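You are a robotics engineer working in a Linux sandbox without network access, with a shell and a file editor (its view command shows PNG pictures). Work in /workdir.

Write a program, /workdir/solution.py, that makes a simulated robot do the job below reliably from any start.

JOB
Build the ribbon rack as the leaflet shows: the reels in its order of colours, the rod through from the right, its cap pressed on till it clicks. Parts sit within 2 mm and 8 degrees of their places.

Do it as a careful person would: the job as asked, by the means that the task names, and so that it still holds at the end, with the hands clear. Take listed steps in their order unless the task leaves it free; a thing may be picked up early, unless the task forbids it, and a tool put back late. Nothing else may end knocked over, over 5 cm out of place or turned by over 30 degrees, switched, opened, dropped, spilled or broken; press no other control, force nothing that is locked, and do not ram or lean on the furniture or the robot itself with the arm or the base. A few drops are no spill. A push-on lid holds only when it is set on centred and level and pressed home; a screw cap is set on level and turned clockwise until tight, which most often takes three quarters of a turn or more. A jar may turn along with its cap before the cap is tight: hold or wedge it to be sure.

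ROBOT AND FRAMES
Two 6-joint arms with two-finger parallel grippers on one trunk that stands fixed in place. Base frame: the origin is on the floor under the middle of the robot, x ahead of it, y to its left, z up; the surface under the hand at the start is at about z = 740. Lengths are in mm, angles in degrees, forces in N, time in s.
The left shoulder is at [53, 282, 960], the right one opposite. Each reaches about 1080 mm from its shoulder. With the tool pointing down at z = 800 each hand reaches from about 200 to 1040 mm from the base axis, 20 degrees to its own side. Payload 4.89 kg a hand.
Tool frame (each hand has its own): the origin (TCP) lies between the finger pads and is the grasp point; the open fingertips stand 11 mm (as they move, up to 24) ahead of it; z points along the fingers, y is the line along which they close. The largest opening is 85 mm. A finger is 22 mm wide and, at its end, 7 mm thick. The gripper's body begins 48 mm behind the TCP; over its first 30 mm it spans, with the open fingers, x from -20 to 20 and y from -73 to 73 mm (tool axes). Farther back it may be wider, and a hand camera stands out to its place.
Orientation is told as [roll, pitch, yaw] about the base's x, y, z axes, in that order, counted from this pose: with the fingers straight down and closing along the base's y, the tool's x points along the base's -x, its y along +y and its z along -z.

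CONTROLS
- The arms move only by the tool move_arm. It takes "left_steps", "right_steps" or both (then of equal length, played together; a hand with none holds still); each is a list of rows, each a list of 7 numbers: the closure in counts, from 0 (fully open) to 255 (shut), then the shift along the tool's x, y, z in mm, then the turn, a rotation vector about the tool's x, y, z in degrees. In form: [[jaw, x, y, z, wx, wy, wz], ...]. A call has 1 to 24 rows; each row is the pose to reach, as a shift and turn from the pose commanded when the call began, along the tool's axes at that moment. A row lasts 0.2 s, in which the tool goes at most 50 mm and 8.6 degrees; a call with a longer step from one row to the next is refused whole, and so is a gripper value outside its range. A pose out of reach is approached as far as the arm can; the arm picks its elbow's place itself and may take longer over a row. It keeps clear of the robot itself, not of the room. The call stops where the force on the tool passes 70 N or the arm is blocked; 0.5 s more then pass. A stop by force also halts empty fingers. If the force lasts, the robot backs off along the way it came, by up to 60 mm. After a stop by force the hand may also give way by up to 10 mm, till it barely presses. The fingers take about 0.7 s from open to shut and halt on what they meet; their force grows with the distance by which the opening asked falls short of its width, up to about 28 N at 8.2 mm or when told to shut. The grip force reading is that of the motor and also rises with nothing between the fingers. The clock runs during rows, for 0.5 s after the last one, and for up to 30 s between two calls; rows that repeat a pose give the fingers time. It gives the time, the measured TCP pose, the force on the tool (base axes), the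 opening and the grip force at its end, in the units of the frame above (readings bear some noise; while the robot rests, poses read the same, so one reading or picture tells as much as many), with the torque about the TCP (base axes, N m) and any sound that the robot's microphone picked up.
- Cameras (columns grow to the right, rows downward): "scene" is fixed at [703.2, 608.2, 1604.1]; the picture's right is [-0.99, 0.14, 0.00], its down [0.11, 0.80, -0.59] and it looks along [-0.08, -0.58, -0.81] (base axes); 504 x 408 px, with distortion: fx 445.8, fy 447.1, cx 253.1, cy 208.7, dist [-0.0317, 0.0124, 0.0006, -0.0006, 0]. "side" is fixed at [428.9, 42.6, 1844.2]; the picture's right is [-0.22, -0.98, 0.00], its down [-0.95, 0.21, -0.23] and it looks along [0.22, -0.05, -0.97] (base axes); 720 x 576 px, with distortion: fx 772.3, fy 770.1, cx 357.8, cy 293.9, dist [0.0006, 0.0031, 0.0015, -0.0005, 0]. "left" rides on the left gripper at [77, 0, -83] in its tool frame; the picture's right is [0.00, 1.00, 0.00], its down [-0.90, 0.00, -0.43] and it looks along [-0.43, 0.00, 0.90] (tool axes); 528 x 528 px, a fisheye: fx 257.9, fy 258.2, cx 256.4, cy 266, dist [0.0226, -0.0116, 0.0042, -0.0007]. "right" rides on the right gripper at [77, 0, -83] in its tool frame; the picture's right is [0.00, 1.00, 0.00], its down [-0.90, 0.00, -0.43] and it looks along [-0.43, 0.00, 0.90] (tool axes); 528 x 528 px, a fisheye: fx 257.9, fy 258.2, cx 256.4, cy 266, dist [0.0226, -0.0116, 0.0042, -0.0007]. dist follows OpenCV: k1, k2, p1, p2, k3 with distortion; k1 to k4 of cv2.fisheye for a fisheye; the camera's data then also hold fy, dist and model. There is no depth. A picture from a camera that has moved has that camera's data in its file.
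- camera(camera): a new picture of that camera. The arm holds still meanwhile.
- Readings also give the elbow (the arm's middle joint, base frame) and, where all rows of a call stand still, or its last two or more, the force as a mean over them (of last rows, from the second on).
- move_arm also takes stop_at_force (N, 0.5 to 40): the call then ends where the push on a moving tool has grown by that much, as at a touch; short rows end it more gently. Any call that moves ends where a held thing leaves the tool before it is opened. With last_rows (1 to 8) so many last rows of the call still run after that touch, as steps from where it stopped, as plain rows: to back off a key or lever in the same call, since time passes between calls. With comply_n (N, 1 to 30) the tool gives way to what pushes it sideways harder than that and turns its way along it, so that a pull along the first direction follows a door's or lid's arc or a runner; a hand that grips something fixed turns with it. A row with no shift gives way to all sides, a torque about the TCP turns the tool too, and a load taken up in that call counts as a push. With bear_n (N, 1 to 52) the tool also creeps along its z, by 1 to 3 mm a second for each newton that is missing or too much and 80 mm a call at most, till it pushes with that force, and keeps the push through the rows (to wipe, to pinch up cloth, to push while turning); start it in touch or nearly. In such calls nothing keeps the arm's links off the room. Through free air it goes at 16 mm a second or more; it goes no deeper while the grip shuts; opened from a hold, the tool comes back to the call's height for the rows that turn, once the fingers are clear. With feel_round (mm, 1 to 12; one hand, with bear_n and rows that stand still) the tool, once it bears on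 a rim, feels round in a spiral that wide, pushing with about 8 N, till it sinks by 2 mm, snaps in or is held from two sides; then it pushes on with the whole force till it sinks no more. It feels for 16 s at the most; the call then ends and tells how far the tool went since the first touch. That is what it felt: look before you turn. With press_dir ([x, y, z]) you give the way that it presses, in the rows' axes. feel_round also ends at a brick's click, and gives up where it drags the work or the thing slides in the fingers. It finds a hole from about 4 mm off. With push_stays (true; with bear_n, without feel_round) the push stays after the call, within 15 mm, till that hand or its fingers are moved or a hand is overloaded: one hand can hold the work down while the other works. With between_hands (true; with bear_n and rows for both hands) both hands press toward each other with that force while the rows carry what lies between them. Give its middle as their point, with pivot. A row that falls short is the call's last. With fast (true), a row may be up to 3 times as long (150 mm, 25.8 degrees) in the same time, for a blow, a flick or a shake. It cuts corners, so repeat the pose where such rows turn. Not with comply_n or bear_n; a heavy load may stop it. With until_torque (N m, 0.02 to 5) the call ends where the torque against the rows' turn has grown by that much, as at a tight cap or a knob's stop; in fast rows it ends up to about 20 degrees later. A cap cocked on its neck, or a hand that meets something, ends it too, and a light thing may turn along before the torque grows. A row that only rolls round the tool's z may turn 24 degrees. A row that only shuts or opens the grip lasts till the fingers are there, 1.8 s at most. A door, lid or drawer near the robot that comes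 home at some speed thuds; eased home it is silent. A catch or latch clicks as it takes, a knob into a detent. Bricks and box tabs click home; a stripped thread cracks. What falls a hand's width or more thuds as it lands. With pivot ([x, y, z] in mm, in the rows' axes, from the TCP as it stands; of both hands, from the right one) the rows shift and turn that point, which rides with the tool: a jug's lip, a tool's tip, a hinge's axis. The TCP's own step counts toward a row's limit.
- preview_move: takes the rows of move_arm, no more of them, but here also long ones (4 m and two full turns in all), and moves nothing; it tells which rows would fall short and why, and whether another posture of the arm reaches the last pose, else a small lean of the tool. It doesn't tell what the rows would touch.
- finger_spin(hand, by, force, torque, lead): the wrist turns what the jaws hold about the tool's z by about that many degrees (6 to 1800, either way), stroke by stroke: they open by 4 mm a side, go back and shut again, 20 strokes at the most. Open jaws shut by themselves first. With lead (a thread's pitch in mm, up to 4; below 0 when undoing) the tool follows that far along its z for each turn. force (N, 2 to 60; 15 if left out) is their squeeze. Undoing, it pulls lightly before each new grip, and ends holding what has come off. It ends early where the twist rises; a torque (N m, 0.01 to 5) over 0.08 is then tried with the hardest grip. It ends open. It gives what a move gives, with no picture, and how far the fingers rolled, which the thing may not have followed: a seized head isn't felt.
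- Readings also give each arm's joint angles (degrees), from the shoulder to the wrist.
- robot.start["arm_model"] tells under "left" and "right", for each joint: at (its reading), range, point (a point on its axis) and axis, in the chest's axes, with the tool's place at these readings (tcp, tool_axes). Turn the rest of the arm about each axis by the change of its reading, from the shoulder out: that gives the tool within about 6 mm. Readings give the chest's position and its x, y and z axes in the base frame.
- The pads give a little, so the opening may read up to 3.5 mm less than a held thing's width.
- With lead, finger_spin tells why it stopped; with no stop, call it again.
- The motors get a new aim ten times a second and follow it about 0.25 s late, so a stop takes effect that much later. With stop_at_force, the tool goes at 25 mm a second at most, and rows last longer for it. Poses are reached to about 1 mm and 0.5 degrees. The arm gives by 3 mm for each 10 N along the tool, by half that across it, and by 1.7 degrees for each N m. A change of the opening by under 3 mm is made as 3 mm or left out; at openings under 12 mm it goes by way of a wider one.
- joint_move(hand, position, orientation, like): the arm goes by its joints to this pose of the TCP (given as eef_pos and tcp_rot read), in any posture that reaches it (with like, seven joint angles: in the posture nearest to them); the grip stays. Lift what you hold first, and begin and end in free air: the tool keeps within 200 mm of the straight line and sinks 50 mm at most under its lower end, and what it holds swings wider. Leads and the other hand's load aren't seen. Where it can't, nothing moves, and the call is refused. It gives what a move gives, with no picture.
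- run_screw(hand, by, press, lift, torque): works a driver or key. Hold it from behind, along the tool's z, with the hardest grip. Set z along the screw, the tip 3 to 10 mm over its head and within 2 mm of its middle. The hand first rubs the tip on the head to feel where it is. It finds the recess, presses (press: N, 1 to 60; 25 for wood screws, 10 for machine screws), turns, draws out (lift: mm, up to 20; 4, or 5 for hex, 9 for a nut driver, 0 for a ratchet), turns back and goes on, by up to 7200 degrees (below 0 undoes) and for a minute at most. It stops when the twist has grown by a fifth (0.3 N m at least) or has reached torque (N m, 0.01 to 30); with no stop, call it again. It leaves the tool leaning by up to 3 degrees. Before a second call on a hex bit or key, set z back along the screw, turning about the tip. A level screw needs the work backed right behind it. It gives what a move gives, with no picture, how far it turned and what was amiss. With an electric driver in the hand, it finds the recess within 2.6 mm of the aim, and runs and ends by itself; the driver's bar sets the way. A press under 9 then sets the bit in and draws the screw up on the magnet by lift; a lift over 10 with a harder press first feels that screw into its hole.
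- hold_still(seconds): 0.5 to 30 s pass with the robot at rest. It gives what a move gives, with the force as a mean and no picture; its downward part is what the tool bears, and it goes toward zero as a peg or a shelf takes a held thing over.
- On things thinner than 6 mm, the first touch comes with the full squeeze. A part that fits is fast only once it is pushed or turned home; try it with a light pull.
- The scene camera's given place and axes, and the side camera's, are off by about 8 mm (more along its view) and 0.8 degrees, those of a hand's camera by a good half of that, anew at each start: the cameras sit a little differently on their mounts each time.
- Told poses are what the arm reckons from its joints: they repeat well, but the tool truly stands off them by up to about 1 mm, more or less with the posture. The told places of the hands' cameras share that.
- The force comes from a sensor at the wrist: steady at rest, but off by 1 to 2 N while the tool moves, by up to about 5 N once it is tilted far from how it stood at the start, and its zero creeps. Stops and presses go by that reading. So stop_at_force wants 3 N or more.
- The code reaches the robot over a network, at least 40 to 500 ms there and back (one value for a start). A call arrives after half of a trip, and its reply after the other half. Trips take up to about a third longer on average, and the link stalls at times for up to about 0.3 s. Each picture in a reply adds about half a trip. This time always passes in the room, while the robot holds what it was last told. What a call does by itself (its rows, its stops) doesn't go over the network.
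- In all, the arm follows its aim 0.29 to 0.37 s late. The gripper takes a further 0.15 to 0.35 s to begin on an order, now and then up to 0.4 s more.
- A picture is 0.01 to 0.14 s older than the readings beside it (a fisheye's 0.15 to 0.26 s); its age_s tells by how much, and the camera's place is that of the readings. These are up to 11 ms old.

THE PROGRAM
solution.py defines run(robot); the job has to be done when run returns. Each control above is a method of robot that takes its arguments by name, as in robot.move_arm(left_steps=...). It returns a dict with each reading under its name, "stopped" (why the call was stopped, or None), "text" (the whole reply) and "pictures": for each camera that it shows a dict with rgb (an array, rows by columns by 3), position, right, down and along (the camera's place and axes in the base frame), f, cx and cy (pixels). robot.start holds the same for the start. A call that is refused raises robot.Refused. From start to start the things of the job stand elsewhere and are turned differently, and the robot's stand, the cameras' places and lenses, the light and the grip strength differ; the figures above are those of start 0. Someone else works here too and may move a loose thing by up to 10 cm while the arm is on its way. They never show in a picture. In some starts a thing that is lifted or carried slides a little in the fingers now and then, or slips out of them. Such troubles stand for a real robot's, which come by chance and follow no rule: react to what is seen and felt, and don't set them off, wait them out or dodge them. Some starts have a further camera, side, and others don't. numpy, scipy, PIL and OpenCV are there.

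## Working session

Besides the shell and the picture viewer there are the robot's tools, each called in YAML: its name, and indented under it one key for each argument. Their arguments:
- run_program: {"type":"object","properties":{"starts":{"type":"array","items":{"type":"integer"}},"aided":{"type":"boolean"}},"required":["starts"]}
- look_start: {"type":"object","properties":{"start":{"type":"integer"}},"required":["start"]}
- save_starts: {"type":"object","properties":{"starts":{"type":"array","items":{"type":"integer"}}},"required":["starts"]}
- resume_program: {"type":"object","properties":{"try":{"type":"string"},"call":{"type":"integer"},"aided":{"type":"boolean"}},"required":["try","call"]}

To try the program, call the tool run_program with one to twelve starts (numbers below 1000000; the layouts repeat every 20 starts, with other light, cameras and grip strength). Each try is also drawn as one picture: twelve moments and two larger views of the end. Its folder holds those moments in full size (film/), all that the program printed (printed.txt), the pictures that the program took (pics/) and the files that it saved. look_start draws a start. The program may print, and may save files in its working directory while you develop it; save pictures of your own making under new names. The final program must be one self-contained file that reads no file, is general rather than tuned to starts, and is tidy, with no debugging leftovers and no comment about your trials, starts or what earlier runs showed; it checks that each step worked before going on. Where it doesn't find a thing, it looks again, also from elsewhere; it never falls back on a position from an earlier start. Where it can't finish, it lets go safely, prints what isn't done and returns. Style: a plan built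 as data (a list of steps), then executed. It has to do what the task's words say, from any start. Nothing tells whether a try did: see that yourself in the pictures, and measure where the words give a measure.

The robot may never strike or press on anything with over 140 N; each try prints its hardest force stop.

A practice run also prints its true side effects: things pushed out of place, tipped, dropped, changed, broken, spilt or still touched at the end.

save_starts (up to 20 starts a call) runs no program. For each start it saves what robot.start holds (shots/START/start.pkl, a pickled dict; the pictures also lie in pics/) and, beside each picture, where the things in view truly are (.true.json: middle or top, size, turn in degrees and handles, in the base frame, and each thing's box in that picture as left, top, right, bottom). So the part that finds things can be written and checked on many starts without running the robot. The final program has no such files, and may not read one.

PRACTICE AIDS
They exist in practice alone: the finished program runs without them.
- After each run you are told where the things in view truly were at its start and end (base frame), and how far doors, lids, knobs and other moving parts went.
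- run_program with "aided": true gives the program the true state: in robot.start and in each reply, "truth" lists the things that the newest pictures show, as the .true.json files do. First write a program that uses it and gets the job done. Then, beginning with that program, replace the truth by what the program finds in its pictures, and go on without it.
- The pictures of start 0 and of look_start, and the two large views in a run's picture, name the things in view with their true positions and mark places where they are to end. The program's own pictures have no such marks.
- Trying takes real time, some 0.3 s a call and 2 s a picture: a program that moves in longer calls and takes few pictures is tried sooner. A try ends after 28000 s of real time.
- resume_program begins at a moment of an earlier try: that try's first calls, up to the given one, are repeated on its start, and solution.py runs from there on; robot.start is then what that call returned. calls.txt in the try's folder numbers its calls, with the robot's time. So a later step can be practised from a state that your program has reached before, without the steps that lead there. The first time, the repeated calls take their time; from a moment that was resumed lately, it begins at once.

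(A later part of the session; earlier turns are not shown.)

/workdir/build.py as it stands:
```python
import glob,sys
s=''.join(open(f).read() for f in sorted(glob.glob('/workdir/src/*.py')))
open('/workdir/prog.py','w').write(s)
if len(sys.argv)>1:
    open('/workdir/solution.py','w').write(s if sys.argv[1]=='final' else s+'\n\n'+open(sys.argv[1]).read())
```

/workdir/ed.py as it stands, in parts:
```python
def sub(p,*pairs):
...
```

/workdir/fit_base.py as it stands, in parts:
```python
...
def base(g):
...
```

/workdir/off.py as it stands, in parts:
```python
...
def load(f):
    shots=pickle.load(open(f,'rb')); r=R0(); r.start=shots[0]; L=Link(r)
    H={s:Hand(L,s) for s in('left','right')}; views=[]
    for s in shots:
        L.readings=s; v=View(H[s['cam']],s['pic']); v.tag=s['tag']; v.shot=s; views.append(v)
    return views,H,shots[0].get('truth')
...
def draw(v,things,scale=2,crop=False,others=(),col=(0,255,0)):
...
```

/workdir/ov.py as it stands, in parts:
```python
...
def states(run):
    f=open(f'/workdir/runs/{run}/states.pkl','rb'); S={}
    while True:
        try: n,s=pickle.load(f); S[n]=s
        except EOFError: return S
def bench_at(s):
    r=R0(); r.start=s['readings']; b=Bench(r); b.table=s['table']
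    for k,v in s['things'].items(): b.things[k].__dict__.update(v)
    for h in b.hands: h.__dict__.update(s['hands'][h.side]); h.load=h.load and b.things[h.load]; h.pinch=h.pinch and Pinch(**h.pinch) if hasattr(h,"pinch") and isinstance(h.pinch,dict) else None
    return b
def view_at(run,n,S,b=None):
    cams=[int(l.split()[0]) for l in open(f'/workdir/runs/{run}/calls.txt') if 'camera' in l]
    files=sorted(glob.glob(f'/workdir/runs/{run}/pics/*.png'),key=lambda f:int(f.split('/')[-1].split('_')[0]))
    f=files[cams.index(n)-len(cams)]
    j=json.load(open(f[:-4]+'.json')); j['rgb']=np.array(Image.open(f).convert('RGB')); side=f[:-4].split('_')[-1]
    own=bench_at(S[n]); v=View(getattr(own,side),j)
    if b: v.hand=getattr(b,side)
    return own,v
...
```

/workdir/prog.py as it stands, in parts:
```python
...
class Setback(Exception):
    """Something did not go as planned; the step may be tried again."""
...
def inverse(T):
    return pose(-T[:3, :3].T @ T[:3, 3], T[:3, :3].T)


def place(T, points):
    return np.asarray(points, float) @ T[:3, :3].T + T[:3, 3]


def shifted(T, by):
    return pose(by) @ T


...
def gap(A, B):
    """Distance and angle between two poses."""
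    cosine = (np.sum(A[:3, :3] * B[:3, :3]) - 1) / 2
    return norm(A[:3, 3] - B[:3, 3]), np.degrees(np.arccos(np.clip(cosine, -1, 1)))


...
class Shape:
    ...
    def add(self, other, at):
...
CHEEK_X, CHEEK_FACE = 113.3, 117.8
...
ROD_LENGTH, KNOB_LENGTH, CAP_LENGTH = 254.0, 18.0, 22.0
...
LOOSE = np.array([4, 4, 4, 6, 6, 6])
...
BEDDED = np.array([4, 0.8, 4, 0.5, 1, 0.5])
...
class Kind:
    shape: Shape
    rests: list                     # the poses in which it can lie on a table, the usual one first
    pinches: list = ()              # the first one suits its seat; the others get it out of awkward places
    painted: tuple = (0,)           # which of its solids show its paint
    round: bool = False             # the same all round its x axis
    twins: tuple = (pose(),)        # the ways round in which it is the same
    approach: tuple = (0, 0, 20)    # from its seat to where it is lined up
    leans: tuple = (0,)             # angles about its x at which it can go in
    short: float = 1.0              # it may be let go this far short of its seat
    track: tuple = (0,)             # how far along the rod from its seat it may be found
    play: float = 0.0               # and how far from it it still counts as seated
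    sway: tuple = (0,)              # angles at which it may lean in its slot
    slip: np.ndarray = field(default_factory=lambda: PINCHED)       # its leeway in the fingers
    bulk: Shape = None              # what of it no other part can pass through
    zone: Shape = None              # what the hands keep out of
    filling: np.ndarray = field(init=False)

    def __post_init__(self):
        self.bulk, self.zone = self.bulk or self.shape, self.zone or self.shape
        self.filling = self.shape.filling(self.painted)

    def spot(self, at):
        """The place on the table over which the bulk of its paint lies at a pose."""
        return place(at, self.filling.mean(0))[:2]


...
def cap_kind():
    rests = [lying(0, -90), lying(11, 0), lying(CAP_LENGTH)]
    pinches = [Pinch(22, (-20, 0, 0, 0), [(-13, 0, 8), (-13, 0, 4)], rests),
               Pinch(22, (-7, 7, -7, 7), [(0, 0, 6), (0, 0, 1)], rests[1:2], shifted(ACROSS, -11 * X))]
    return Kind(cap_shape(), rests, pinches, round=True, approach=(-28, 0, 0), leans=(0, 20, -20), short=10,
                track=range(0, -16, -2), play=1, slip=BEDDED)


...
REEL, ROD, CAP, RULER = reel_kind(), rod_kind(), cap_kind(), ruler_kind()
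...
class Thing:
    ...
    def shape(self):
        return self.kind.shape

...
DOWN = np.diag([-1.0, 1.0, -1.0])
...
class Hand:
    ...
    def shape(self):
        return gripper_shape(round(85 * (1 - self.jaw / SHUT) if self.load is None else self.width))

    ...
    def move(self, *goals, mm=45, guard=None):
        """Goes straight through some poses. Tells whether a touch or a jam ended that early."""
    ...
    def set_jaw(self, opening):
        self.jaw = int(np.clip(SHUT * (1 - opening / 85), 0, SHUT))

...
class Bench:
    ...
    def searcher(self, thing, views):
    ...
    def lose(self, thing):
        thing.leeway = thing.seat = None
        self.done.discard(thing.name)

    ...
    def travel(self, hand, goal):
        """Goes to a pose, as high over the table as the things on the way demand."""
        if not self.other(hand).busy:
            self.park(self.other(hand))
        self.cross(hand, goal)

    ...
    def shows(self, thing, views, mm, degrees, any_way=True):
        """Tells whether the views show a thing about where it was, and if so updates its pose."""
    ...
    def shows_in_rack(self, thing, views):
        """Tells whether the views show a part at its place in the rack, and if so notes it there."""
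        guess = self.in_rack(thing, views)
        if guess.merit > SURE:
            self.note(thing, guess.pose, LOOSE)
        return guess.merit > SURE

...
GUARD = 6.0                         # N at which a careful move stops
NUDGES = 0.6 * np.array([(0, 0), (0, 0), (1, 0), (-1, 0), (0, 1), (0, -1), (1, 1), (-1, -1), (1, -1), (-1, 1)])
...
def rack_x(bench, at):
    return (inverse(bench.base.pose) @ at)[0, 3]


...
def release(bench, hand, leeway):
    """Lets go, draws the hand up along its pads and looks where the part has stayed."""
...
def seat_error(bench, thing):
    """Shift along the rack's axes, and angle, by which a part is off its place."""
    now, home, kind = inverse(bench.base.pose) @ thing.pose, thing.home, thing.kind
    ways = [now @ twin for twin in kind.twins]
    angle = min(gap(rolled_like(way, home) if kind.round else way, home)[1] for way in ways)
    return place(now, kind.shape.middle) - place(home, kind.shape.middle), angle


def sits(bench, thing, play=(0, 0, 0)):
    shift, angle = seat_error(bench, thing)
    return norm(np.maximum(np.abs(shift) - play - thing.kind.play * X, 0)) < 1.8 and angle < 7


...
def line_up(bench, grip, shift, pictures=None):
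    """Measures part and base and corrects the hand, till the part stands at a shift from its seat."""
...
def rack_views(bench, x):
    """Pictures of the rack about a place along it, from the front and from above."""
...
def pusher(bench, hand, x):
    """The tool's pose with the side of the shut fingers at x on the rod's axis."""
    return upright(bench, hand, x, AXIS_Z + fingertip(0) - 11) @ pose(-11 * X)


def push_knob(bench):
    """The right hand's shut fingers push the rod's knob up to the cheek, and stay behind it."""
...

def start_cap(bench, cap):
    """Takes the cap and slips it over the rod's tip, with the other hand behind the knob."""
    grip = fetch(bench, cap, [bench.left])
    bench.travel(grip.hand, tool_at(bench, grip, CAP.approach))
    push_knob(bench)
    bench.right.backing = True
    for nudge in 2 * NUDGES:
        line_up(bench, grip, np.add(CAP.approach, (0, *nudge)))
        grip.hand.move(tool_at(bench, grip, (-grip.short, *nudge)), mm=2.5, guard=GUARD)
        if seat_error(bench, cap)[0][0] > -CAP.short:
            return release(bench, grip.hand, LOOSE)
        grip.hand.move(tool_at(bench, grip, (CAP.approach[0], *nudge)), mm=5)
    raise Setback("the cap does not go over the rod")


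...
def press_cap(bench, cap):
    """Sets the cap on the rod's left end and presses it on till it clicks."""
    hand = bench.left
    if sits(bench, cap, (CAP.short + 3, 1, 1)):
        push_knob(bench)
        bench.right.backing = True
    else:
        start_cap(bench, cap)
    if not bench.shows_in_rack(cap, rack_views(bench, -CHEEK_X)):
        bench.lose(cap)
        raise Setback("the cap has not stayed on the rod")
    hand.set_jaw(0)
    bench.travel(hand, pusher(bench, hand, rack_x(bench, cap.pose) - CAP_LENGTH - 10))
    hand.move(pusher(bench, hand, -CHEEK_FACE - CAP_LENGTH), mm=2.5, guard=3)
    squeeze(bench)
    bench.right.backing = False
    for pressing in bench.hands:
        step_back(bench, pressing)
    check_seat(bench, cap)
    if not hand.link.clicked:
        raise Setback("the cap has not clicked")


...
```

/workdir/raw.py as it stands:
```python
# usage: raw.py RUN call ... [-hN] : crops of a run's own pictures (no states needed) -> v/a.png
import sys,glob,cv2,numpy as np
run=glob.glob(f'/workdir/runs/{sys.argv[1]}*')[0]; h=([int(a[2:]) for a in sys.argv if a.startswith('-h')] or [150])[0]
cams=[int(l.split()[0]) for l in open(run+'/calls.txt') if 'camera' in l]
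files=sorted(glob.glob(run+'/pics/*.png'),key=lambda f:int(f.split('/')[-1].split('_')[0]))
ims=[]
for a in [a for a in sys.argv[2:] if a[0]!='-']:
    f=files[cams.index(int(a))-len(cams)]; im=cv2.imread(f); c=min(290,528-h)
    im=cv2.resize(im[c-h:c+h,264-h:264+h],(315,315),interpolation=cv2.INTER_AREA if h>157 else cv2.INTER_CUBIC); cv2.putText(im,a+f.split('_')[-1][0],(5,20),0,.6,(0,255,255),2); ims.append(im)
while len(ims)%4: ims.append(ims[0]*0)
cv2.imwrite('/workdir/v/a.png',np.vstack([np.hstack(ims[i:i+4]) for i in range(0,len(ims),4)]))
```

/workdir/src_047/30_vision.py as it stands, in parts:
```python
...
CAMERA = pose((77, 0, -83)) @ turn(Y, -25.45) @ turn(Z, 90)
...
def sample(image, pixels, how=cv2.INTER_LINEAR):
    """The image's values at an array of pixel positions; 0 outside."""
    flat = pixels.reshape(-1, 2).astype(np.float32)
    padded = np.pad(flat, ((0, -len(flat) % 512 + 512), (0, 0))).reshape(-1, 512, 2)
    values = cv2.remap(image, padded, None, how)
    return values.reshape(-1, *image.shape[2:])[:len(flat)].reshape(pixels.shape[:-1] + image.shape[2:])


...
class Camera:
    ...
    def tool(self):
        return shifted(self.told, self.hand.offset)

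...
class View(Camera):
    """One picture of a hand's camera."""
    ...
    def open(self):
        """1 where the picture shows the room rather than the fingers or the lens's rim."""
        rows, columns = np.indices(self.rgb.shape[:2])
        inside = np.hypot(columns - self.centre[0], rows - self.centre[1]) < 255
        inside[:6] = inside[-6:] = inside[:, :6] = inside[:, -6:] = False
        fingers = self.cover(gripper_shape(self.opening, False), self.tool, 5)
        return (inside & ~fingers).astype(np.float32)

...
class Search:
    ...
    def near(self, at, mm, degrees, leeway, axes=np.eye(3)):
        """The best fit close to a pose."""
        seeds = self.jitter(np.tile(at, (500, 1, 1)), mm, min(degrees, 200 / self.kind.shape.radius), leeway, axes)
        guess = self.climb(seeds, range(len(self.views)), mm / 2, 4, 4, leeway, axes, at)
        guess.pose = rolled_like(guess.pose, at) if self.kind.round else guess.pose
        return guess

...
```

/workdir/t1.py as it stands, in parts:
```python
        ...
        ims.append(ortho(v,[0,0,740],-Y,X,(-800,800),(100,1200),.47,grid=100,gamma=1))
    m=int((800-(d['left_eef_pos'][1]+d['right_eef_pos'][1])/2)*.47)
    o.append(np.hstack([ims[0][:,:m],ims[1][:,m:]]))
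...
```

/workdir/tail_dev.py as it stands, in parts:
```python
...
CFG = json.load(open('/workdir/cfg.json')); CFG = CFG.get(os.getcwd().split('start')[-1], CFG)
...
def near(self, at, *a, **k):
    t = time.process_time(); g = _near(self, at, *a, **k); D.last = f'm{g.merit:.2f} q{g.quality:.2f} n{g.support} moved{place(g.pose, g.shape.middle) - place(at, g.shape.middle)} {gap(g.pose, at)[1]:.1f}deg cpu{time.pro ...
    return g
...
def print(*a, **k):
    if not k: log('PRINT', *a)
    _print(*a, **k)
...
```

```bash
cd /workdir; export OMP_NUM_THREADS=1 OPENBLAS_NUM_THREADS=1; sed -n '425,450p' src/30_vision.py; cat > t_hcap.py <<'E'
from ov import *
S=states('049_start211'); b=bench_at(S[350]); h=b.left; cap=h.load
prior=h.held.copy(); print('prior',place(prior,cap.shape.middle), prior[:3,0])
run='048_start211'
cams=[int(l.split()[0]) for l in open(f'/workdir/runs/{run}/calls.txt') if 'camera' in l]
files=sorted(glob.glob(f'/workdir/runs/{run}/pics/*.png'),key=lambda f:int(f.split('/')[-1].split('_')[0]))
ims=[]
for n in (356,358,360,364,368,372,374):
    f=files[cams.index(n)-len(cams)]; j=json.load(open(f[:-4]+'.json')); j['rgb']=np.array(Image.open(f).convert('RGB'))
    axes=np.array([j['right'],j['down'],j['along']]).T; R=axes@CAMERA[:3,:3].T
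    at=np.array(j['position'])-R@CAMERA[:3,3]
    h.link.readings['left_eef_pos']=at; h.link.readings['left_tcp_rot']=Rotation.from_matrix(R@DOWN.T).as_euler('xyz',degrees=True)
    v=View(h,j)
    cap.pose=h.tool@h.held
    b.shows(b.base,[v],2,1)
    g=b.searcher(cap,[v]).near(cap.pose,4,6,cap.kind.slip,h.tool[:3,:3])
    g0=b.searcher(cap,[v]).near(h.tool@prior,4,6,cap.kind.slip,h.tool[:3,:3])
    r=inverse(b.base.pose)
    print(n,'tool',place(r,at),'prior cap',(r@h.tool@prior)[:3,3],'chain',(r@g.pose)[:3,3],f'm{g.merit:.2f} q{g.quality:.2f} n{g.support}','fresh',(r@g0.pose)[:3,3],f'm{g0.merit:.2f} q{g0.quality:.2f}')
    h.held=inverse(h.tool)@g.pose
    if n in (356,360,374):
        for T in (h.tool@prior,g.pose):
            ims.append(draw(v,[(cap.shape,T)],scale=5)[5*250:5*350,5*215:5*315])
cv2.imwrite('v/a.png',np.vstack([np.hstack(ims[0::2]),np.hstack(ims[1::2])]))
E
python3 t_hcap.py
```

```text
        scores = self.score(seeds, 3, chosen)
        climbers, marks = [], shape.middle + np.array([[0, 0, 0], [40, 0, 0], [0, 0, 40 * (not self.kind.round)]])
        for seed in seeds[np.argsort(-scores)]:
            if all(norm(place(seed, marks) - place(c, marks), axis=1).max() > apart for c in climbers):
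                climbers.append(seed)
            if len(climbers) == count:
                break
        climbers = np.array(climbers)
        for mm in np.geomspace(spread, 0.5, int(np.log(2 * spread) * np.sum(leeway > 2) / 1.5) + 2):
            trials = self.jitter(np.repeat(climbers, 30, 0), mm, np.degrees(mm / shape.radius), leeway, axes)
            trials[::30] = climbers
            scores = self.score(trials, 3 if mm > 2 else 1, chosen).reshape(-1, 30)
            climbers = trials.reshape(-1, 30, 4, 4)[np.arange(len(climbers)), scores.argmax(1)]
        starts = [*climbers[np.argsort(-scores.max(1))[:3]]] + ([] if expected is None else [expected])
        guesses = [Guess(shape, start, leeway, axes) for start in starts]
        for guess in guesses:
            fit([self.views[v] for v in chosen], [guess], self.others, (4, 3, 2, 1.5))
            guess.merit = self.score(guess.pose[None], 1, chosen)[0] + guess.quality
        return max(guesses, key=lambda g: g.merit - (0 if expected is None else gap(g.pose, expected)[0] / 60))


def calibrate(hands, views, base, known):
    """Fits the cameras' mountings and the hands' offsets to views of the base; gives the base's pose."""
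    corners, sightings = BASE.shape.corners[::5], []
    for view in views:
        guess = Search(base, [view], known).near(base.pose, 5, 1, LOOSE)
prior [ 3.95  0.   20.05] [0.76 0.   0.66]
356 tool [-175.95   13.01   62.39] prior cap [-148.82   13.     49.76] chain [-149.22   13.34   50.89] m1.36 q0.71 n15 fresh [-149.22   13.34   50.89] m1.36 q0.71
358 tool [-173.72   12.75   59.83] prior cap [-146.61   12.74   47.17] chain [-146.88   12.98   45.58] m1.12 q0.55 n11 fresh [-146.88   12.8    45.81] m1.12 q0.55
360 tool [-174.71   12.58   63.43] prior cap [-147.59   12.56   50.77] chain [-147.82   12.85   49.33] m1.14 q0.55 n11 fresh [-147.85   12.6    49.31] m1.13 q0.55
364 tool [-174.74   12.07   63.59] prior cap [-147.63   12.15   50.92] chain [-147.89   12.29   49.5 ] m1.09 q0.50 n10 fresh [-147.91   12.19   49.43] m1.09 q0.50
368 tool [-173.95   13.56   63.52] prior cap [-146.83   13.43   50.87] chain [-147.07   13.47   49.24] m1.10 q0.55 n11 fresh [-147.05   13.42   48.91] m1.11 q0.55
372 tool [-174.26   14.12   63.69] prior cap [-147.21   14.24   50.89] chain [-147.46   14.22   49.07] m1.13 q0.55 n11 fresh [-147.48   14.24   49.09] m1.13 q0.55
374 tool [-174.59   11.8    63.79] prior cap [-147.55   11.7    50.97] chain [-147.86   11.73   49.48] m1.10 q0.55 n11 fresh [-148.01   11.77   53.24] m1.20 q0.60
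```

View /workdir/v/a.png

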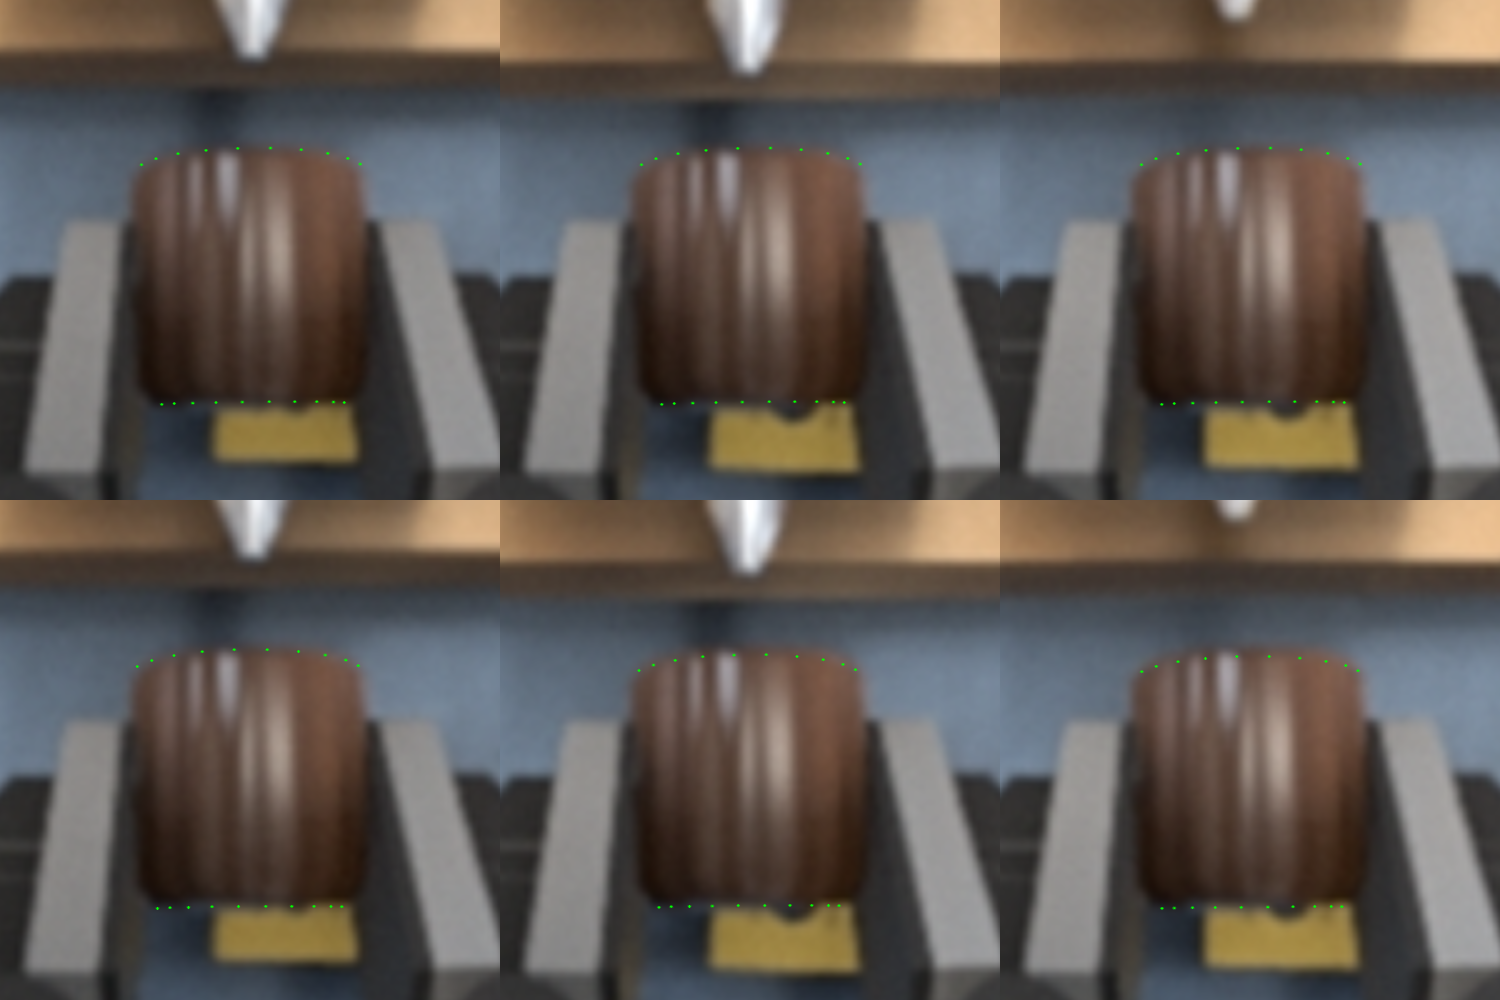

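```bash
cd /workdir; for d in runs/0{25,28,31,32,34,38,41,43,44,46,47,49}_*; do if grep -q "held cap" $d/log.txt 2>/dev/null; then echo "$(basename $d): $(grep -E 'held cap|grip cap' $d/log.txt | tail -4 | sed -E 's/.*grip cap.* (t[0-9\/]+).*/\1/; s/.*held cap m[^ ]+ (q[^ ]+) n[0-9]+ moved(\[[^]]*\]).*/\1\2/' | tr -s ' ' | tr '\n' ' ')"; fi; done | cut -c1-150
```

```text
025_start122: t49/41 q0.71[-0.3 1.5 -1. ] t52/37 q0.81[0.1 1.4 0.6] 
025_start124: t16/7 t4/4 q0.41[-0.1 3.5 -1.6] q0.26[-0. -0.8 -1.2] 
025_start125: t49/41 t4/4 q0.68[-0. -0.1 0. ] q0.68[-0. 0. -0.1] 
025_start128: t52/37 q0.90[-0.1 0. -0.4] t4/4 q0.81[ 0. -0.6 -0.8] 
028_start126: t0/0 q0.75[0.1 0.3 0.6] t4/4 q0.62[-0.5 -0. -0.3] 
031_start129: t49/41 q0.75[0.2 1.4 0.5] 
031_start130: t52/37 q0.95[-0.3 0.2 0.8] 
031_start206: t49/41 q0.80[ 0.1 0.3 -2.7] q0.75[-0.2 -0.1 -0. ] 
031_start207: t49/41 q0.90[ 0.2 0.1 -1.3] q0.95[ 0.1 -0. -0.2] 
032_start131: q0.79[-1.1 2.1 -0.1] t4/4 q0.91[ 0.2 -1. -1.7] q0.91[ 0. 0. -0.1] 
032_start132: t27/26 q0.61[0.8 1.8 0. ] t4/4 q0.68[-0.2 0.1 -0.1] 
032_start133: q0.67[ 0.2 -0.7 -1.3] q0.38[-1.7 2.8 -2. ] t4/4 q0.88[ 0.3 -1.5 -1.7] 
032_start134: t4/4 q0.78[-0. -0. 0.1] t49/41 q0.84[-0.2 0.2 0.2] 
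032_start135: t49/41 t4/4 q0.65[0.6 1.7 3. ] q0.65[ 0. 0.1 -0.1] 
032_start136: t49/41 t4/4 q0.64[ 0.5 -0.1 -0.3] 
032_start137: t49/41 q1.00[-0.2 0.5 1.2] 
032_start138: q0.70[-0. -0.4 0.4] t4/4 t4/4 q0.91[ 0.1 -0.6 -1. ] 
032_start139: t49/41 q0.95[-0.1 0.4 0.9] 
034_start131: t49/41 q0.81[ 0. -0.2 0. ] 
038_start140: t49/41 t4/4 q0.74[-0.3 0.7 -1.2] q0.68[ 0.1 -0.1 0.3] 
038_start141: q0.78[-0.2 -0.7 -0.1] q0.68[4.6 7.4 0.6] t17/7 q0.90[ 0.9 -0.3 -0.1] 
038_start142: t49/41 q0.88[ 0.3 -0.6 0. ] 
038_start143: t4/4 q0.84[ 0.2 -0.7 -1.2] q0.94[ 0. -0.2 1.2] q0.97[0.1 0. 1.6] 
038_start145: t49/41 t49/41 q1.00[-0.1 0. -1.3] 
038_start146: t49/41 q0.95[-0.2 0.3 1. ] 
038_start147: t4/4 t4/4 q0.88[ 0.1 -1.1 -1.5] q0.84[-0.1 0.3 0.4] 
038_start148: t49/41 q0.95[-0.1 -0.2 -2.3] q0.90[ 0. -0. 0.1] 
041_start149: t0/0 q0.75[-0.6 1.3 1.4] t4/4 q0.81[ 0.2 -0.4 -0.9] 
041_start150: t52/37 t4/4 q0.84[ 0. -0.7 -1.1] 
041_start151: t49/41 q0.81[ 0.1 -0.6 -4.2] q0.64[-0.1 -0.1 0.2] 
041_start152: [428 1096s] grip cap w22+18 None t0/0 t4/4 q0.91[-0.4 -0.7 -1. ] 
041_start154: q0.73[-0.4 1.2 0.1] q0.67[-2.6 5.7 0.6] t4/4 q0.81[-0.1 -0.6 -0.6] 
041_start155: t49/41 t49/41 q0.95[-0.4 -0.7 -1.3] q0.95[-0. -0. -0.1] 
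041_start156: t49/41 t4/4 t4/4 q0.56[ 0.3 0.6 -1. ] 
041_start157: t49/41 q0.91[0.4 0.1 1. ] 
043_start154: t49/41 q0.90[-0. -0.2 -2.2] q0.75[-0.1 0.1 0.2] 
044_start152: t49/41 q0.75[0.5 0.3 0.2] 
046_start153: t49/41 q0.80[-0.2 -0. -1.5] q0.80[0. 0.1 0.4] 
047_start156: t49/41 q0.80[-0.2 -0.7 -2.5] q0.90[-0.2 -0. -0.5] 
049_start211: t49/41 t49/41 q0.65[-0.2 0.4 -0. ] 
```

```bash
cd /workdir; export OMP_NUM_THREADS=1 OPENBLAS_NUM_THREADS=1; cat ed.py; python3 - <<'E'
from ed import sub
sub('80','''    """Takes the cap and slips it over the rod's tip, with the other hand behind the knob."""
    grip = fetch(bench, cap, [bench.left])
    bench.travel(grip.hand, tool_at(bench, grip, CAP.approach))
    push_knob(bench)
    bench.right.backing = True
    for nudge in 2 * NUDGES:
        line_up(bench, grip, np.add(CAP.approach, (0, *nudge)))
        grip.hand.move(tool_at(bench, grip, (-grip.short, *nudge)), mm=2.5, guard=GUARD)
        if seat_error(bench, cap)[0][0] > -CAP.short:
            return release(bench, grip.hand, LOOSE)
        grip.hand.move(tool_at(bench, grip, (CAP.approach[0], *nudge)), mm=5)
    raise Setback("the cap does not go over the rod")
''','''    """Takes the cap and slips it over the rod's tip. Its height shows worst, so that is varied first."""
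    grip = fetch(bench, cap, [bench.left])
    bench.travel(grip.hand, tool_at(bench, grip, CAP.approach))
    for nudge in 4 * NUDGES[1:, ::-1]:
        back_knob(bench)
        line_up(bench, grip, np.add(CAP.approach, (0, *nudge)))
        grip.hand.move(tool_at(bench, grip, (-grip.short, *nudge)), mm=2.5, guard=GUARD)
        if seat_error(bench, cap)[0][0] > -CAP.short:
            break
        grip.hand.move(tool_at(bench, grip, (CAP.approach[0], *nudge)), mm=5)
    else:
        raise Setback("the cap does not go over the rod")
    release(bench, grip.hand, LOOSE)
    if not bench.shows_in_rack(cap, rack_views(bench, -CHEEK_X)):
        bench.lose(cap)
        raise Setback("the cap has not stayed on the rod")
''')
sub('80','''def start_cap(bench, cap):''','''def back_knob(bench):
    push_knob(bench)
    bench.right.backing = True


def start_cap(bench, cap):''')
sub('80','''    """Sets the cap on the rod's left end and presses it on till it clicks."""
    hand = bench.left
    if sits(bench, cap, (CAP.short + 3, 1, 1)):
        push_knob(bench)
        bench.right.backing = True
    else:
        start_cap(bench, cap)
    if not bench.shows_in_rack(cap, rack_views(bench, -CHEEK_X)):
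        bench.lose(cap)
        raise Setback("the cap has not stayed on the rod")
    hand.set_jaw(0)
    bench.travel(hand, pusher(bench, hand, rack_x(bench, cap.pose) - CAP_LENGTH - 10))
''','''    """Presses the cap on till it clicks. Once it hangs on the rod it is not taken again: that would lift the reels."""
    hand = bench.left
    if hand.link.clicked or gap(cap.pose, bench.base.pose @ cap.home)[0] < 18:
        back_knob(bench)
    else:
        start_cap(bench, cap)
    hand.set_jaw(0)
    bench.travel(hand, pusher(bench, hand, -CHEEK_FACE - CAP_LENGTH - 28))
''')
sub('20','''track=range(0, -16, -2), play=1, slip=BEDDED)''','''track=range(0, -16, -2), play=1, sway=(0, -10, -20), slip=BEDDED)''')
sub('20','''# angles at which it may lean in its slot''','''# angles at which it may lean in its slot, or droop on the rod''')
E
cat >> tail_dev.py <<'E'
if CFG.get('capshort'):
    _fetch = fetch
    def fetch(b, t, *a):
        g = _fetch(b, t, *a)
        if t.kind is CAP and CFG.get('capshort'):
            g.short = CFG.pop('capshort'); CAP.short = g.short + 1.5
        return g
if CFG.get('caphigh'):
    _tool_at = tool_at
    def tool_at(b, g, s):
        return shifted(_tool_at(b, g, s), CFG['caphigh'] * Z * (g.hand.load.kind is CAP))
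E
python3 build.py tail_dev.py; echo '{"211":{"resume":{"try":"049_start211","call":332},"capshort":10.5,"until":"cap","attempts":4}}' > cfg.json
```

```text
def sub(p,*pairs):
    p='/workdir/src/'+[f for f in __import__('os').listdir('/workdir/src') if f.startswith(p)][0]; s=open(p).read()
    for a,b in zip(pairs[::2],pairs[1::2]):
        if isinstance(a,tuple):
            i=s.index(a[0]); j=s.index(a[1],i+1) if a[1] else len(s); s=s[:i]+b+s[j:]
        else:
            assert s.count(a)==1,(s.count(a),a); s=s.replace(a,b)
    open(p,'w').write(s)
```

resume_program:
  try: "049_start211"
  call: 332

```text
start 211: the program ran to its end; ended at 1186 s after 123 calls; force stops 0; side effects: none; picture: runs/050_start211/film.png
truly, at the start (base frame, mm): rack base middle [458.0, -52.0, 758.0], turned -18.0 degrees; end cheek middle [632.0, 296.0, 784.0], turned -88.0 degrees; divider middle [540.0, 338.0, 778.0], turned -88.0 degrees; divider middle [542.0, 292.0, 778.0], turned -88.0 degrees; divider middle [546.0, 200.0, 778.0], turned -88.0 degrees; divider middle [630.0, 342.0, 778.0], turned -88.0 degrees; divider middle [634.0, 250.0, 778.0], turned -88.0 degrees; divider middle [636.0, 204.0, 778.0], turned -88.0 degrees; end cheek middle [544.0, 246.0, 784.0], turned -88.0 degrees; ribbon reel middle [542.0, -246.0, 751.0], turned 111.0 degrees; ribbon reel middle [751.0, -304.0, 751.0], turned -21.0 degrees; ribbon reel middle [415.0, -355.0, 751.0], turned 78.0 degrees; ribbon reel middle [646.0, -293.0, 751.0], turned 163.0 degrees; ribbon reel middle [573.0, -536.0, 751.0], turned 46.0 degrees; ribbon reel middle [842.0, -362.0, 751.0], turned 125.0 degrees; ribbon reel middle [530.0, -404.0, 751.0], turned 74.0 degrees
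truly, at the end (base frame, mm): rack base middle [641.0, -60.0, 758.0], turned -78.0 degrees; end cheek middle [676.0, -167.0, 787.0], turned -78.0 degrees; divider middle [663.0, -103.0, 781.0], turned -78.0 degrees; divider middle [657.0, -72.0, 781.0], turned -78.0 degrees; divider middle [637.0, 21.0, 781.0], turned -78.0 degrees; divider middle [669.0, -135.0, 781.0], turned -78.0 degrees; divider middle [650.0, -41.0, 781.0], turned -78.0 degrees; divider middle [644.0, -10.0, 781.0], turned -78.0 degrees; end cheek middle [630.0, 54.0, 787.0], turned -78.0 degrees; ribbon reel middle [634.0, 35.0, 790.0], turned -168.0 degrees; ribbon reel middle [640.0, 5.0, 789.0], turned 12.0 degrees; ribbon reel middle [647.0, -27.0, 790.0], turned -168.0 degrees; ribbon reel middle [654.0, -58.0, 790.0], turned -168.0 degrees; ribbon reel middle [660.0, -87.0, 790.0], turned -168.0 degrees; ribbon reel middle [666.0, -118.0, 790.0], turned -168.0 degrees; ribbon reel middle [673.0, -149.0, 790.0], turned -168.0 degrees
cap: the cap is not where it was
cap: the cap has not stayed on the rod
cap: the cap has left the left hand
the rack is built
```

```bash
cd /workdir; cat cfg.json; cut -c1-200 runs/050_start211/log.txt | grep -v "^\[[0-9]* [0-9]*s\]   !  \[\]" | head -70
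```

```text
{"211":{"resume":{"try":"049_start211","call":332},"capshort":10.5,"until":"cap","attempts":4}}
[332 0s] STEP cap cpu 1
[332 0s]   grip cap w22+18 left c7.3 t49/41 s0
[335 835s]   sight cap m-0.50 q0.00 n0 moved[-0.  0. -0.] 0.0deg cpu0.1 
[335 835s] PRINT cap: the cap is not where it was
[340 848s]   in_rack cap 1 q0.00 n0 [-0.  0.  0.]
[340 848s]   search cap 1 views rests 1.84[ 476. -326.  740.] -0.35[ 446. -315.  757.] -0.45[ 407. -273.  751.]
[340 848s]   find cap True 
[340 848s] STEP cap cpu 6
[340 848s]   grip cap w22+18 left c7.4 t49/41 s0
[343 862s]   sight cap m1.92 q0.82 n40 moved[-0.5  0.3 -0.3] 0.0deg cpu0.1 
[345 866s]   sight cap m1.66 q0.62 n21 moved[-0.4  0.6  0.3] 0.0deg cpu0.1 
[346 868s]   fingers left 0 -> 21.1
[351 888s]   held cap m1.19 q0.55 n11 moved[-0.   0.2 -0.6] 0.1deg cpu0.1  w 21.1
[351 888s]   sight base m1.40 q0.75 n494 moved[ 0.7 -0.1 -0.6] 0.1deg cpu0.5 
[354 895s]   fingers left 28 -> 28.6
[360 907s]   sight base m1.39 q0.73 n1469 moved[-0.1 -0.1 -0.1] 0.2deg cpu0.9 
[360 907s]   in_rack cap 2 q0.26 n11 [ 1.8 -0.1 -0. ]
[360 907s] PRINT cap: the cap has not stayed on the rod
[365 920s]   sight base m1.39 q0.76 n565 moved[ 0.1 -0.  -0.2] 0.1deg cpu0.5 
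[365 920s]   in_rack cap 1 q0.38 n13 [-12.    0.1   0. ]
[365 920s]   search cap 1 views rests 1.53[629.  81. 762.] 1.46[629.  81. 762.] 0.71[628.  72. 789.]
[365 920s]   find cap True 
[365 920s] STEP cap cpu 15
[365 920s]   grip cap w22+18 None
[365 920s]   grip cap w22+18 left c7.4 t56/34 s0
[367 957s]   sight cap m1.69 q0.57 n42 moved[0.3 0.2 0.1] 0.0deg cpu0.1 
[369 961s]   sight cap m1.57 q0.51 n38 moved[-0.1 -0.   0.1] 0.0deg cpu0.1 
[370 963s]   fingers left 0 -> 20.7
[374 974s]   held cap m1.48 q0.73 n37 moved[-2.3 -4.5  2.8] 0.4deg cpu0.1  w 20.7
[376 978s]   fingers left 28 -> 28.6
[378 980s]   sight cap m1.97 q0.80 n59 moved[ 4.7  1.4 -0.1] 0.6deg cpu0.1 
[378 980s]   grip cap w22+18 left c1.4 t4/3 s0
[381 994s]   sight cap m2.06 q0.88 n42 moved[-0.   0.6 -0.1] 0.9deg cpu0.1 
[383 998s]   sight cap m1.88 q0.75 n36 moved[ 0.2 -0.3  0.1] 0.1deg cpu0.1 
[384 1000s]   fingers left 0 -> 22.1
[385 1002s]   ! stopped in row 7 (left hand): the held thing left the tool; the commanded p [] ('left', array([600.3,  84.4, 868.7]), array([-0.1, -0.7,  0.6]))
[385 1002s] PRINT cap: the cap has left the left hand
[389 1009s]   sight base m1.19 q0.84 n336 moved[-0.1  0.2  0.3] 0.1deg cpu0.4 
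[389 1009s]   in_rack cap 1 q0.31 n11 [-9.3 -0.   0. ]
[389 1009s]   search cap 1 views rests 1.48[528.  67. 751.] 0.42[627.  69. 790.] 0.28[604.  85. 847.]
[389 1009s]   find cap True 
[389 1009s] STEP cap cpu 189
[389 1009s]   grip cap w22+18 None
[389 1009s]   grip cap w22+18 None
[389 1009s]   grip cap w22+18 left c1.4 t0/0 s0
[391 1043s]   sight cap m1.56 q0.64 n21 moved[-0.4  0.4  0.1] 1.8deg cpu0.1 
[391 1043s]   grip cap w22+18 left c1.4 t0/0 s0
[393 1047s]   sight cap m1.79 q0.84 n26 moved[-0.2  0.2 -0.1] 0.1deg cpu0.1 
[395 1051s]   sight cap m1.85 q0.83 n25 moved[ 0.3 -0.5  0.1] 0.5deg cpu0.1 
[396 1053s]   fingers left 0 -> 22.1
[398 1056s]   held cap m1.44 q0.65 n13 moved[0.  1.1 1.7] 0.0deg cpu0.1  w 22.1
[400 1060s]   fingers left 28 -> 28.6
[402 1063s]   sight cap m1.99 q0.83 n30 moved[-0.8  0.9  0.1] 0.7deg cpu0.1 
[402 1063s]   grip cap w22+18 left c1.6 t4/4 s0
[404 1071s]   sight cap m2.09 q0.92 n44 moved[-0.1 -0.5  0. ] 0.1deg cpu0.1 
[406 1075s]   sight cap m1.86 q0.77 n37 moved[ 0.3 -0.1 -0.2] 0.5deg cpu0.1 
[407 1077s]   fingers left 0 -> 22.1
[411 1091s]   held cap m1.21 q0.81 n26 moved[-0.  -0.8 -0.8] 0.6deg cpu0.1  w 22.1
[411 1091s]   sight base m0.66 q0.64 n18 moved[1.7 0.2 0. ] 1.3deg cpu0.4 
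[413 1094s]   sight base m1.36 q0.77 n492 moved[-0.7  0.6 -0.6] 0.1deg cpu0.4 
[416 1099s]   held cap m1.29 q0.88 n28 moved[-0.   0.  -0.1] 0.2deg cpu0.1  w 22.1
[416 1099s]   sight base m0.56 q0.54 n15 moved[ 0.1 -0.7 -0. ] 0.0deg cpu0.4 
[418 1103s]   sight base m1.37 q0.76 n484 moved[-0.1  0.2 -0.6] 0.1deg cpu0.4 
[421 1108s]   held cap m1.26 q0.88 n28 moved[0. 0. 0.] 0.0deg cpu0.1  w 22.1
[421 1108s]   sight base m0.58 q0.56 n14 moved[ 1.1 -1.4 -0. ] 0.7deg cpu0.4 
[423 1111s]   sight base m1.35 q0.76 n482 moved[ 0.3  0.4 -0.4] 0.1deg cpu0.4 
[427 1122s]   fingers left 28 -> 27.9
[433 1133s]   sight base m1.40 q0.74 n1497 moved[ 0.3  0.1 -0.4] 0.1deg cpu0.7 
[433 1133s]   in_rack cap 2 q0.86 n48 [-2.   0.1 -0.1]
[435 1144s]   ! stopped in row 14 (left hand): the force on the tool changed by as much as  [] ('left', array([621.2,  93.4, 803.4]), array([-0.9,  0.5,  0.7]))
```

```bash
cd /workdir; export OMP_NUM_THREADS=1 OPENBLAS_NUM_THREADS=1; grep -h "grip cap" runs/*/log.txt | grep -v None | awk '{print $NF}' | sort | uniq -c; python3 - <<'E'
from ed import sub
sub('20','''leans=(0, 20, -20), short=10,''','''leans=(0, 20, -20), short=5,''')
E
grep -n "CAP.short" src/*.py; python3 build.py tail_dev.py; echo '{"211":{"resume":{"try":"049_start211","call":332},"capshort":7,"until":"cap","attempts":4}}' > cfg.json
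```

```text
    243 s0
      6 s3
      1 s4
src/80_steps.py:278:        if seat_error(bench, cap)[0][0] > -CAP.short:
```

resume_program:
  try: "049_start211"
  call: 332

```text
start 211: the program ran to its end; ended at 967 s after 57 calls; force stops 0; side effects: none; picture: runs/051_start211/film.png
truly, at the start (base frame, mm): rack base middle [458.0, -52.0, 758.0], turned -18.0 degrees; end cheek middle [632.0, 296.0, 784.0], turned -88.0 degrees; divider middle [540.0, 338.0, 778.0], turned -88.0 degrees; divider middle [542.0, 292.0, 778.0], turned -88.0 degrees; divider middle [546.0, 200.0, 778.0], turned -88.0 degrees; divider middle [630.0, 342.0, 778.0], turned -88.0 degrees; divider middle [634.0, 250.0, 778.0], turned -88.0 degrees; divider middle [636.0, 204.0, 778.0], turned -88.0 degrees; end cheek middle [544.0, 246.0, 784.0], turned -88.0 degrees; ribbon reel middle [542.0, -246.0, 751.0], turned 111.0 degrees; ribbon reel middle [751.0, -304.0, 751.0], turned -21.0 degrees; ribbon reel middle [415.0, -355.0, 751.0], turned 78.0 degrees; ribbon reel middle [646.0, -293.0, 751.0], turned 163.0 degrees; ribbon reel middle [573.0, -536.0, 751.0], turned 46.0 degrees; ribbon reel middle [842.0, -362.0, 751.0], turned 125.0 degrees; ribbon reel middle [530.0, -404.0, 751.0], turned 74.0 degrees
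truly, at the end (base frame, mm): rack base middle [641.0, -59.0, 758.0], turned -78.0 degrees; end cheek middle [676.0, -168.0, 787.0], turned -78.0 degrees; divider middle [663.0, -103.0, 781.0], turned -78.0 degrees; divider middle [657.0, -72.0, 781.0], turned -78.0 degrees; divider middle [637.0, 21.0, 781.0], turned -78.0 degrees; divider middle [669.0, -134.0, 781.0], turned -78.0 degrees; divider middle [650.0, -41.0, 781.0], turned -78.0 degrees; divider middle [644.0, -10.0, 781.0], turned -78.0 degrees; end cheek middle [630.0, 54.0, 787.0], turned -78.0 degrees; ribbon reel middle [634.0, 36.0, 790.0], turned -168.0 degrees; ribbon reel middle [640.0, 5.0, 789.0], turned 12.0 degrees; ribbon reel middle [647.0, -27.0, 790.0], turned -168.0 degrees; ribbon reel middle [654.0, -58.0, 790.0], turned -168.0 degrees; ribbon reel middle [660.0, -87.0, 790.0], turned -168.0 degrees; ribbon reel middle [666.0, -118.0, 790.0], turned -168.0 degrees; ribbon reel middle [673.0, -149.0, 790.0], turned -168.0 degrees
cap: the cap is not where it was
the rack is built
```

```bash
cd /workdir; cut -c1-210 runs/051_start211/log.txt | sed -n '12,60p'; python3 raw.py 051_start211 $(awk '/camera/{print $1}' runs/051_start211/calls.txt | tail -6) -h110
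```

```text
[347 869s]   fingers left 0 -> 21.8
[352 888s]   held cap m1.34 q0.70 n14 moved[-0.2 -0.3 -3.9] 0.1deg cpu0.1  w 21.8
[352 888s]   sight base m1.42 q0.76 n496 moved[ 0.6 -0.1 -0.5] 0.2deg cpu0.4 
[354 890s]   held cap m1.38 q0.67 n14 moved[-0.2 -0.3  0.7] 0.1deg cpu0.1  w 21.8
[354 890s]   sight base m1.43 q0.77 n517 moved[-0.1 -0.2 -0.1] 0.1deg cpu0.4 
[357 898s]   fingers left 28 -> 27.9
[363 910s]   sight base m1.36 q0.71 n1421 moved[ 0.   0.3 -0.4] 0.3deg cpu0.8 
[363 910s]   in_rack cap 2 q0.74 n65 [-5.9  0.4 -2. ]
[365 920s]   ! stopped in row 11 (left hand): the force on the tool changed by as much as  [] ('left', array([620.3,  97.5, 803.3]), array([-0.5,  0. ,  0.2]))
[366 921s]   !  [] ('left', array([620.1, 100. , 803.1]), array([-0.7, -0.3,  0.6])) ('right', array([ 683.4, -201.8,  802.6]), array([ 0.2, -0.6, -0.6]))
[367 923s]   !  [] ('left', array([620.3,  98.7, 803.2]), array([-0.4, -0.6, -0.1])) ('right', array([ 682.8, -200.6,  802.7]), array([ 0.4, -0.4, -0.7]))
[368 924s]   !  [] ('left', array([620.1,  97.7, 803.2]), array([-0.7,  0.2,  0. ])) ('right', array([ 682.8, -200.6,  802.7]), array([ 0.5, -0.6, -0.4]))
[369 925s]   !  [] ('left', array([620.1,  97.8, 803.2]), array([-0.5, -0.3,  0.3])) ('right', array([ 682.3, -200. ,  802.6]), array([ 0.3, -0.7, -0.9]))
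[370 926s]   !  [] ('left', array([620.5,  96.8, 803.2]), array([-0.1,  0.4,  0.4])) ('right', array([ 682. , -199.2,  802.6]), array([ 0.8, -1.1, -0.4]))
[371 928s]   !  [] ('left', array([620.4,  95.3, 803.1]), array([-0.4,  0.6,  0.2])) ('right', array([ 682.4, -198.8,  802.6]), array([ 1.2, -3.1, -0.6]))
[372 929s]   !  [] ('left', array([620.7,  94.8, 803. ]), array([-0.9,  1.4,  0.5])) ('right', array([ 682.2, -198.9,  802.6]), array([ 1. , -3.2, -0.7]))
[373 930s]   !  [] ('left', array([620.6,  94.8, 803. ]), array([-0.8,  2. ,  0.4])) ('right', array([ 682.4, -198.7,  802.7]), array([ 0.2, -6.2, -0.6]))
[374 932s]   !  [] ('left', array([620.9,  94.8, 803. ]), array([-1.4,  3.9,  0.3])) ('right', array([ 682.7, -198.5,  802.7]), array([ 0.9, -8.4, -0.7]))
[375 933s]   !  [] ('left', array([620.7,  94.6, 803.1]), array([-2. ,  7.1,  1. ])) ('right', array([ 682.7, -198.4,  802.8]), array([  1.9, -10.8,  -0.8]))
[376 934s]   !  [] ('left', array([620.7,  94.4, 803.1]), array([-2.1,  9.7,  1.4])) ('right', array([ 682.8, -198.5,  802.8]), array([  2.1, -11.1,  -0.8]))
[377 935s]   !  [] ('left', array([620.7,  94.4, 803. ]), array([-2.5, 10. ,  1.4])) ('right', array([ 682.7, -198.4,  802.9]), array([  2.9, -13.1,  -0.5]))
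[378 937s]   !  ['heard: snap'] ('left', array([621. ,  93.6, 803.4]), array([-3.1, 11.1,  2.2])) ('right', array([ 682.6, -198.3,  803. ]), array([  3.7, -15.3,  -0.8]))
[379 938s]   !  [] ('left', array([618.2, 104.8, 803.1]), array([-0.4, -0.2,  0.2])) ('right', array([ 684.2, -206.7,  802.9]), array([ 0.2, -0.7, -0.4]))
[386 958s]   sight base m1.38 q0.72 n1437 moved[-0.1  0.5 -0.1] 0.3deg cpu0.8 
[386 958s]   in_rack cap 2 q0.87 n47 [ 0.6 -0.  -0.1]
[389 967s] PRINT the rack is built
[389 967s] END cpu 13 rss 172
```

View /workdir/v/a.png

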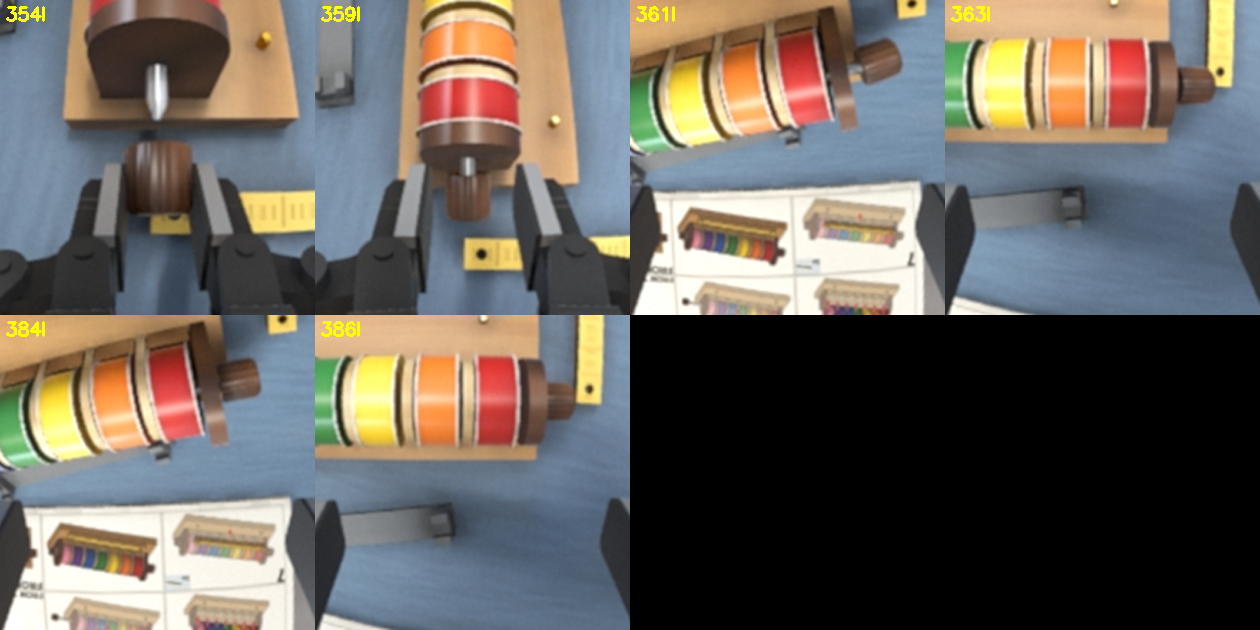

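```bash
cd /workdir; echo '{"211":{"resume":{"try":"049_start211","call":332},"caphigh":5.5,"until":"cap","attempts":4}}' > cfg.json
```

```text
(no output)
```

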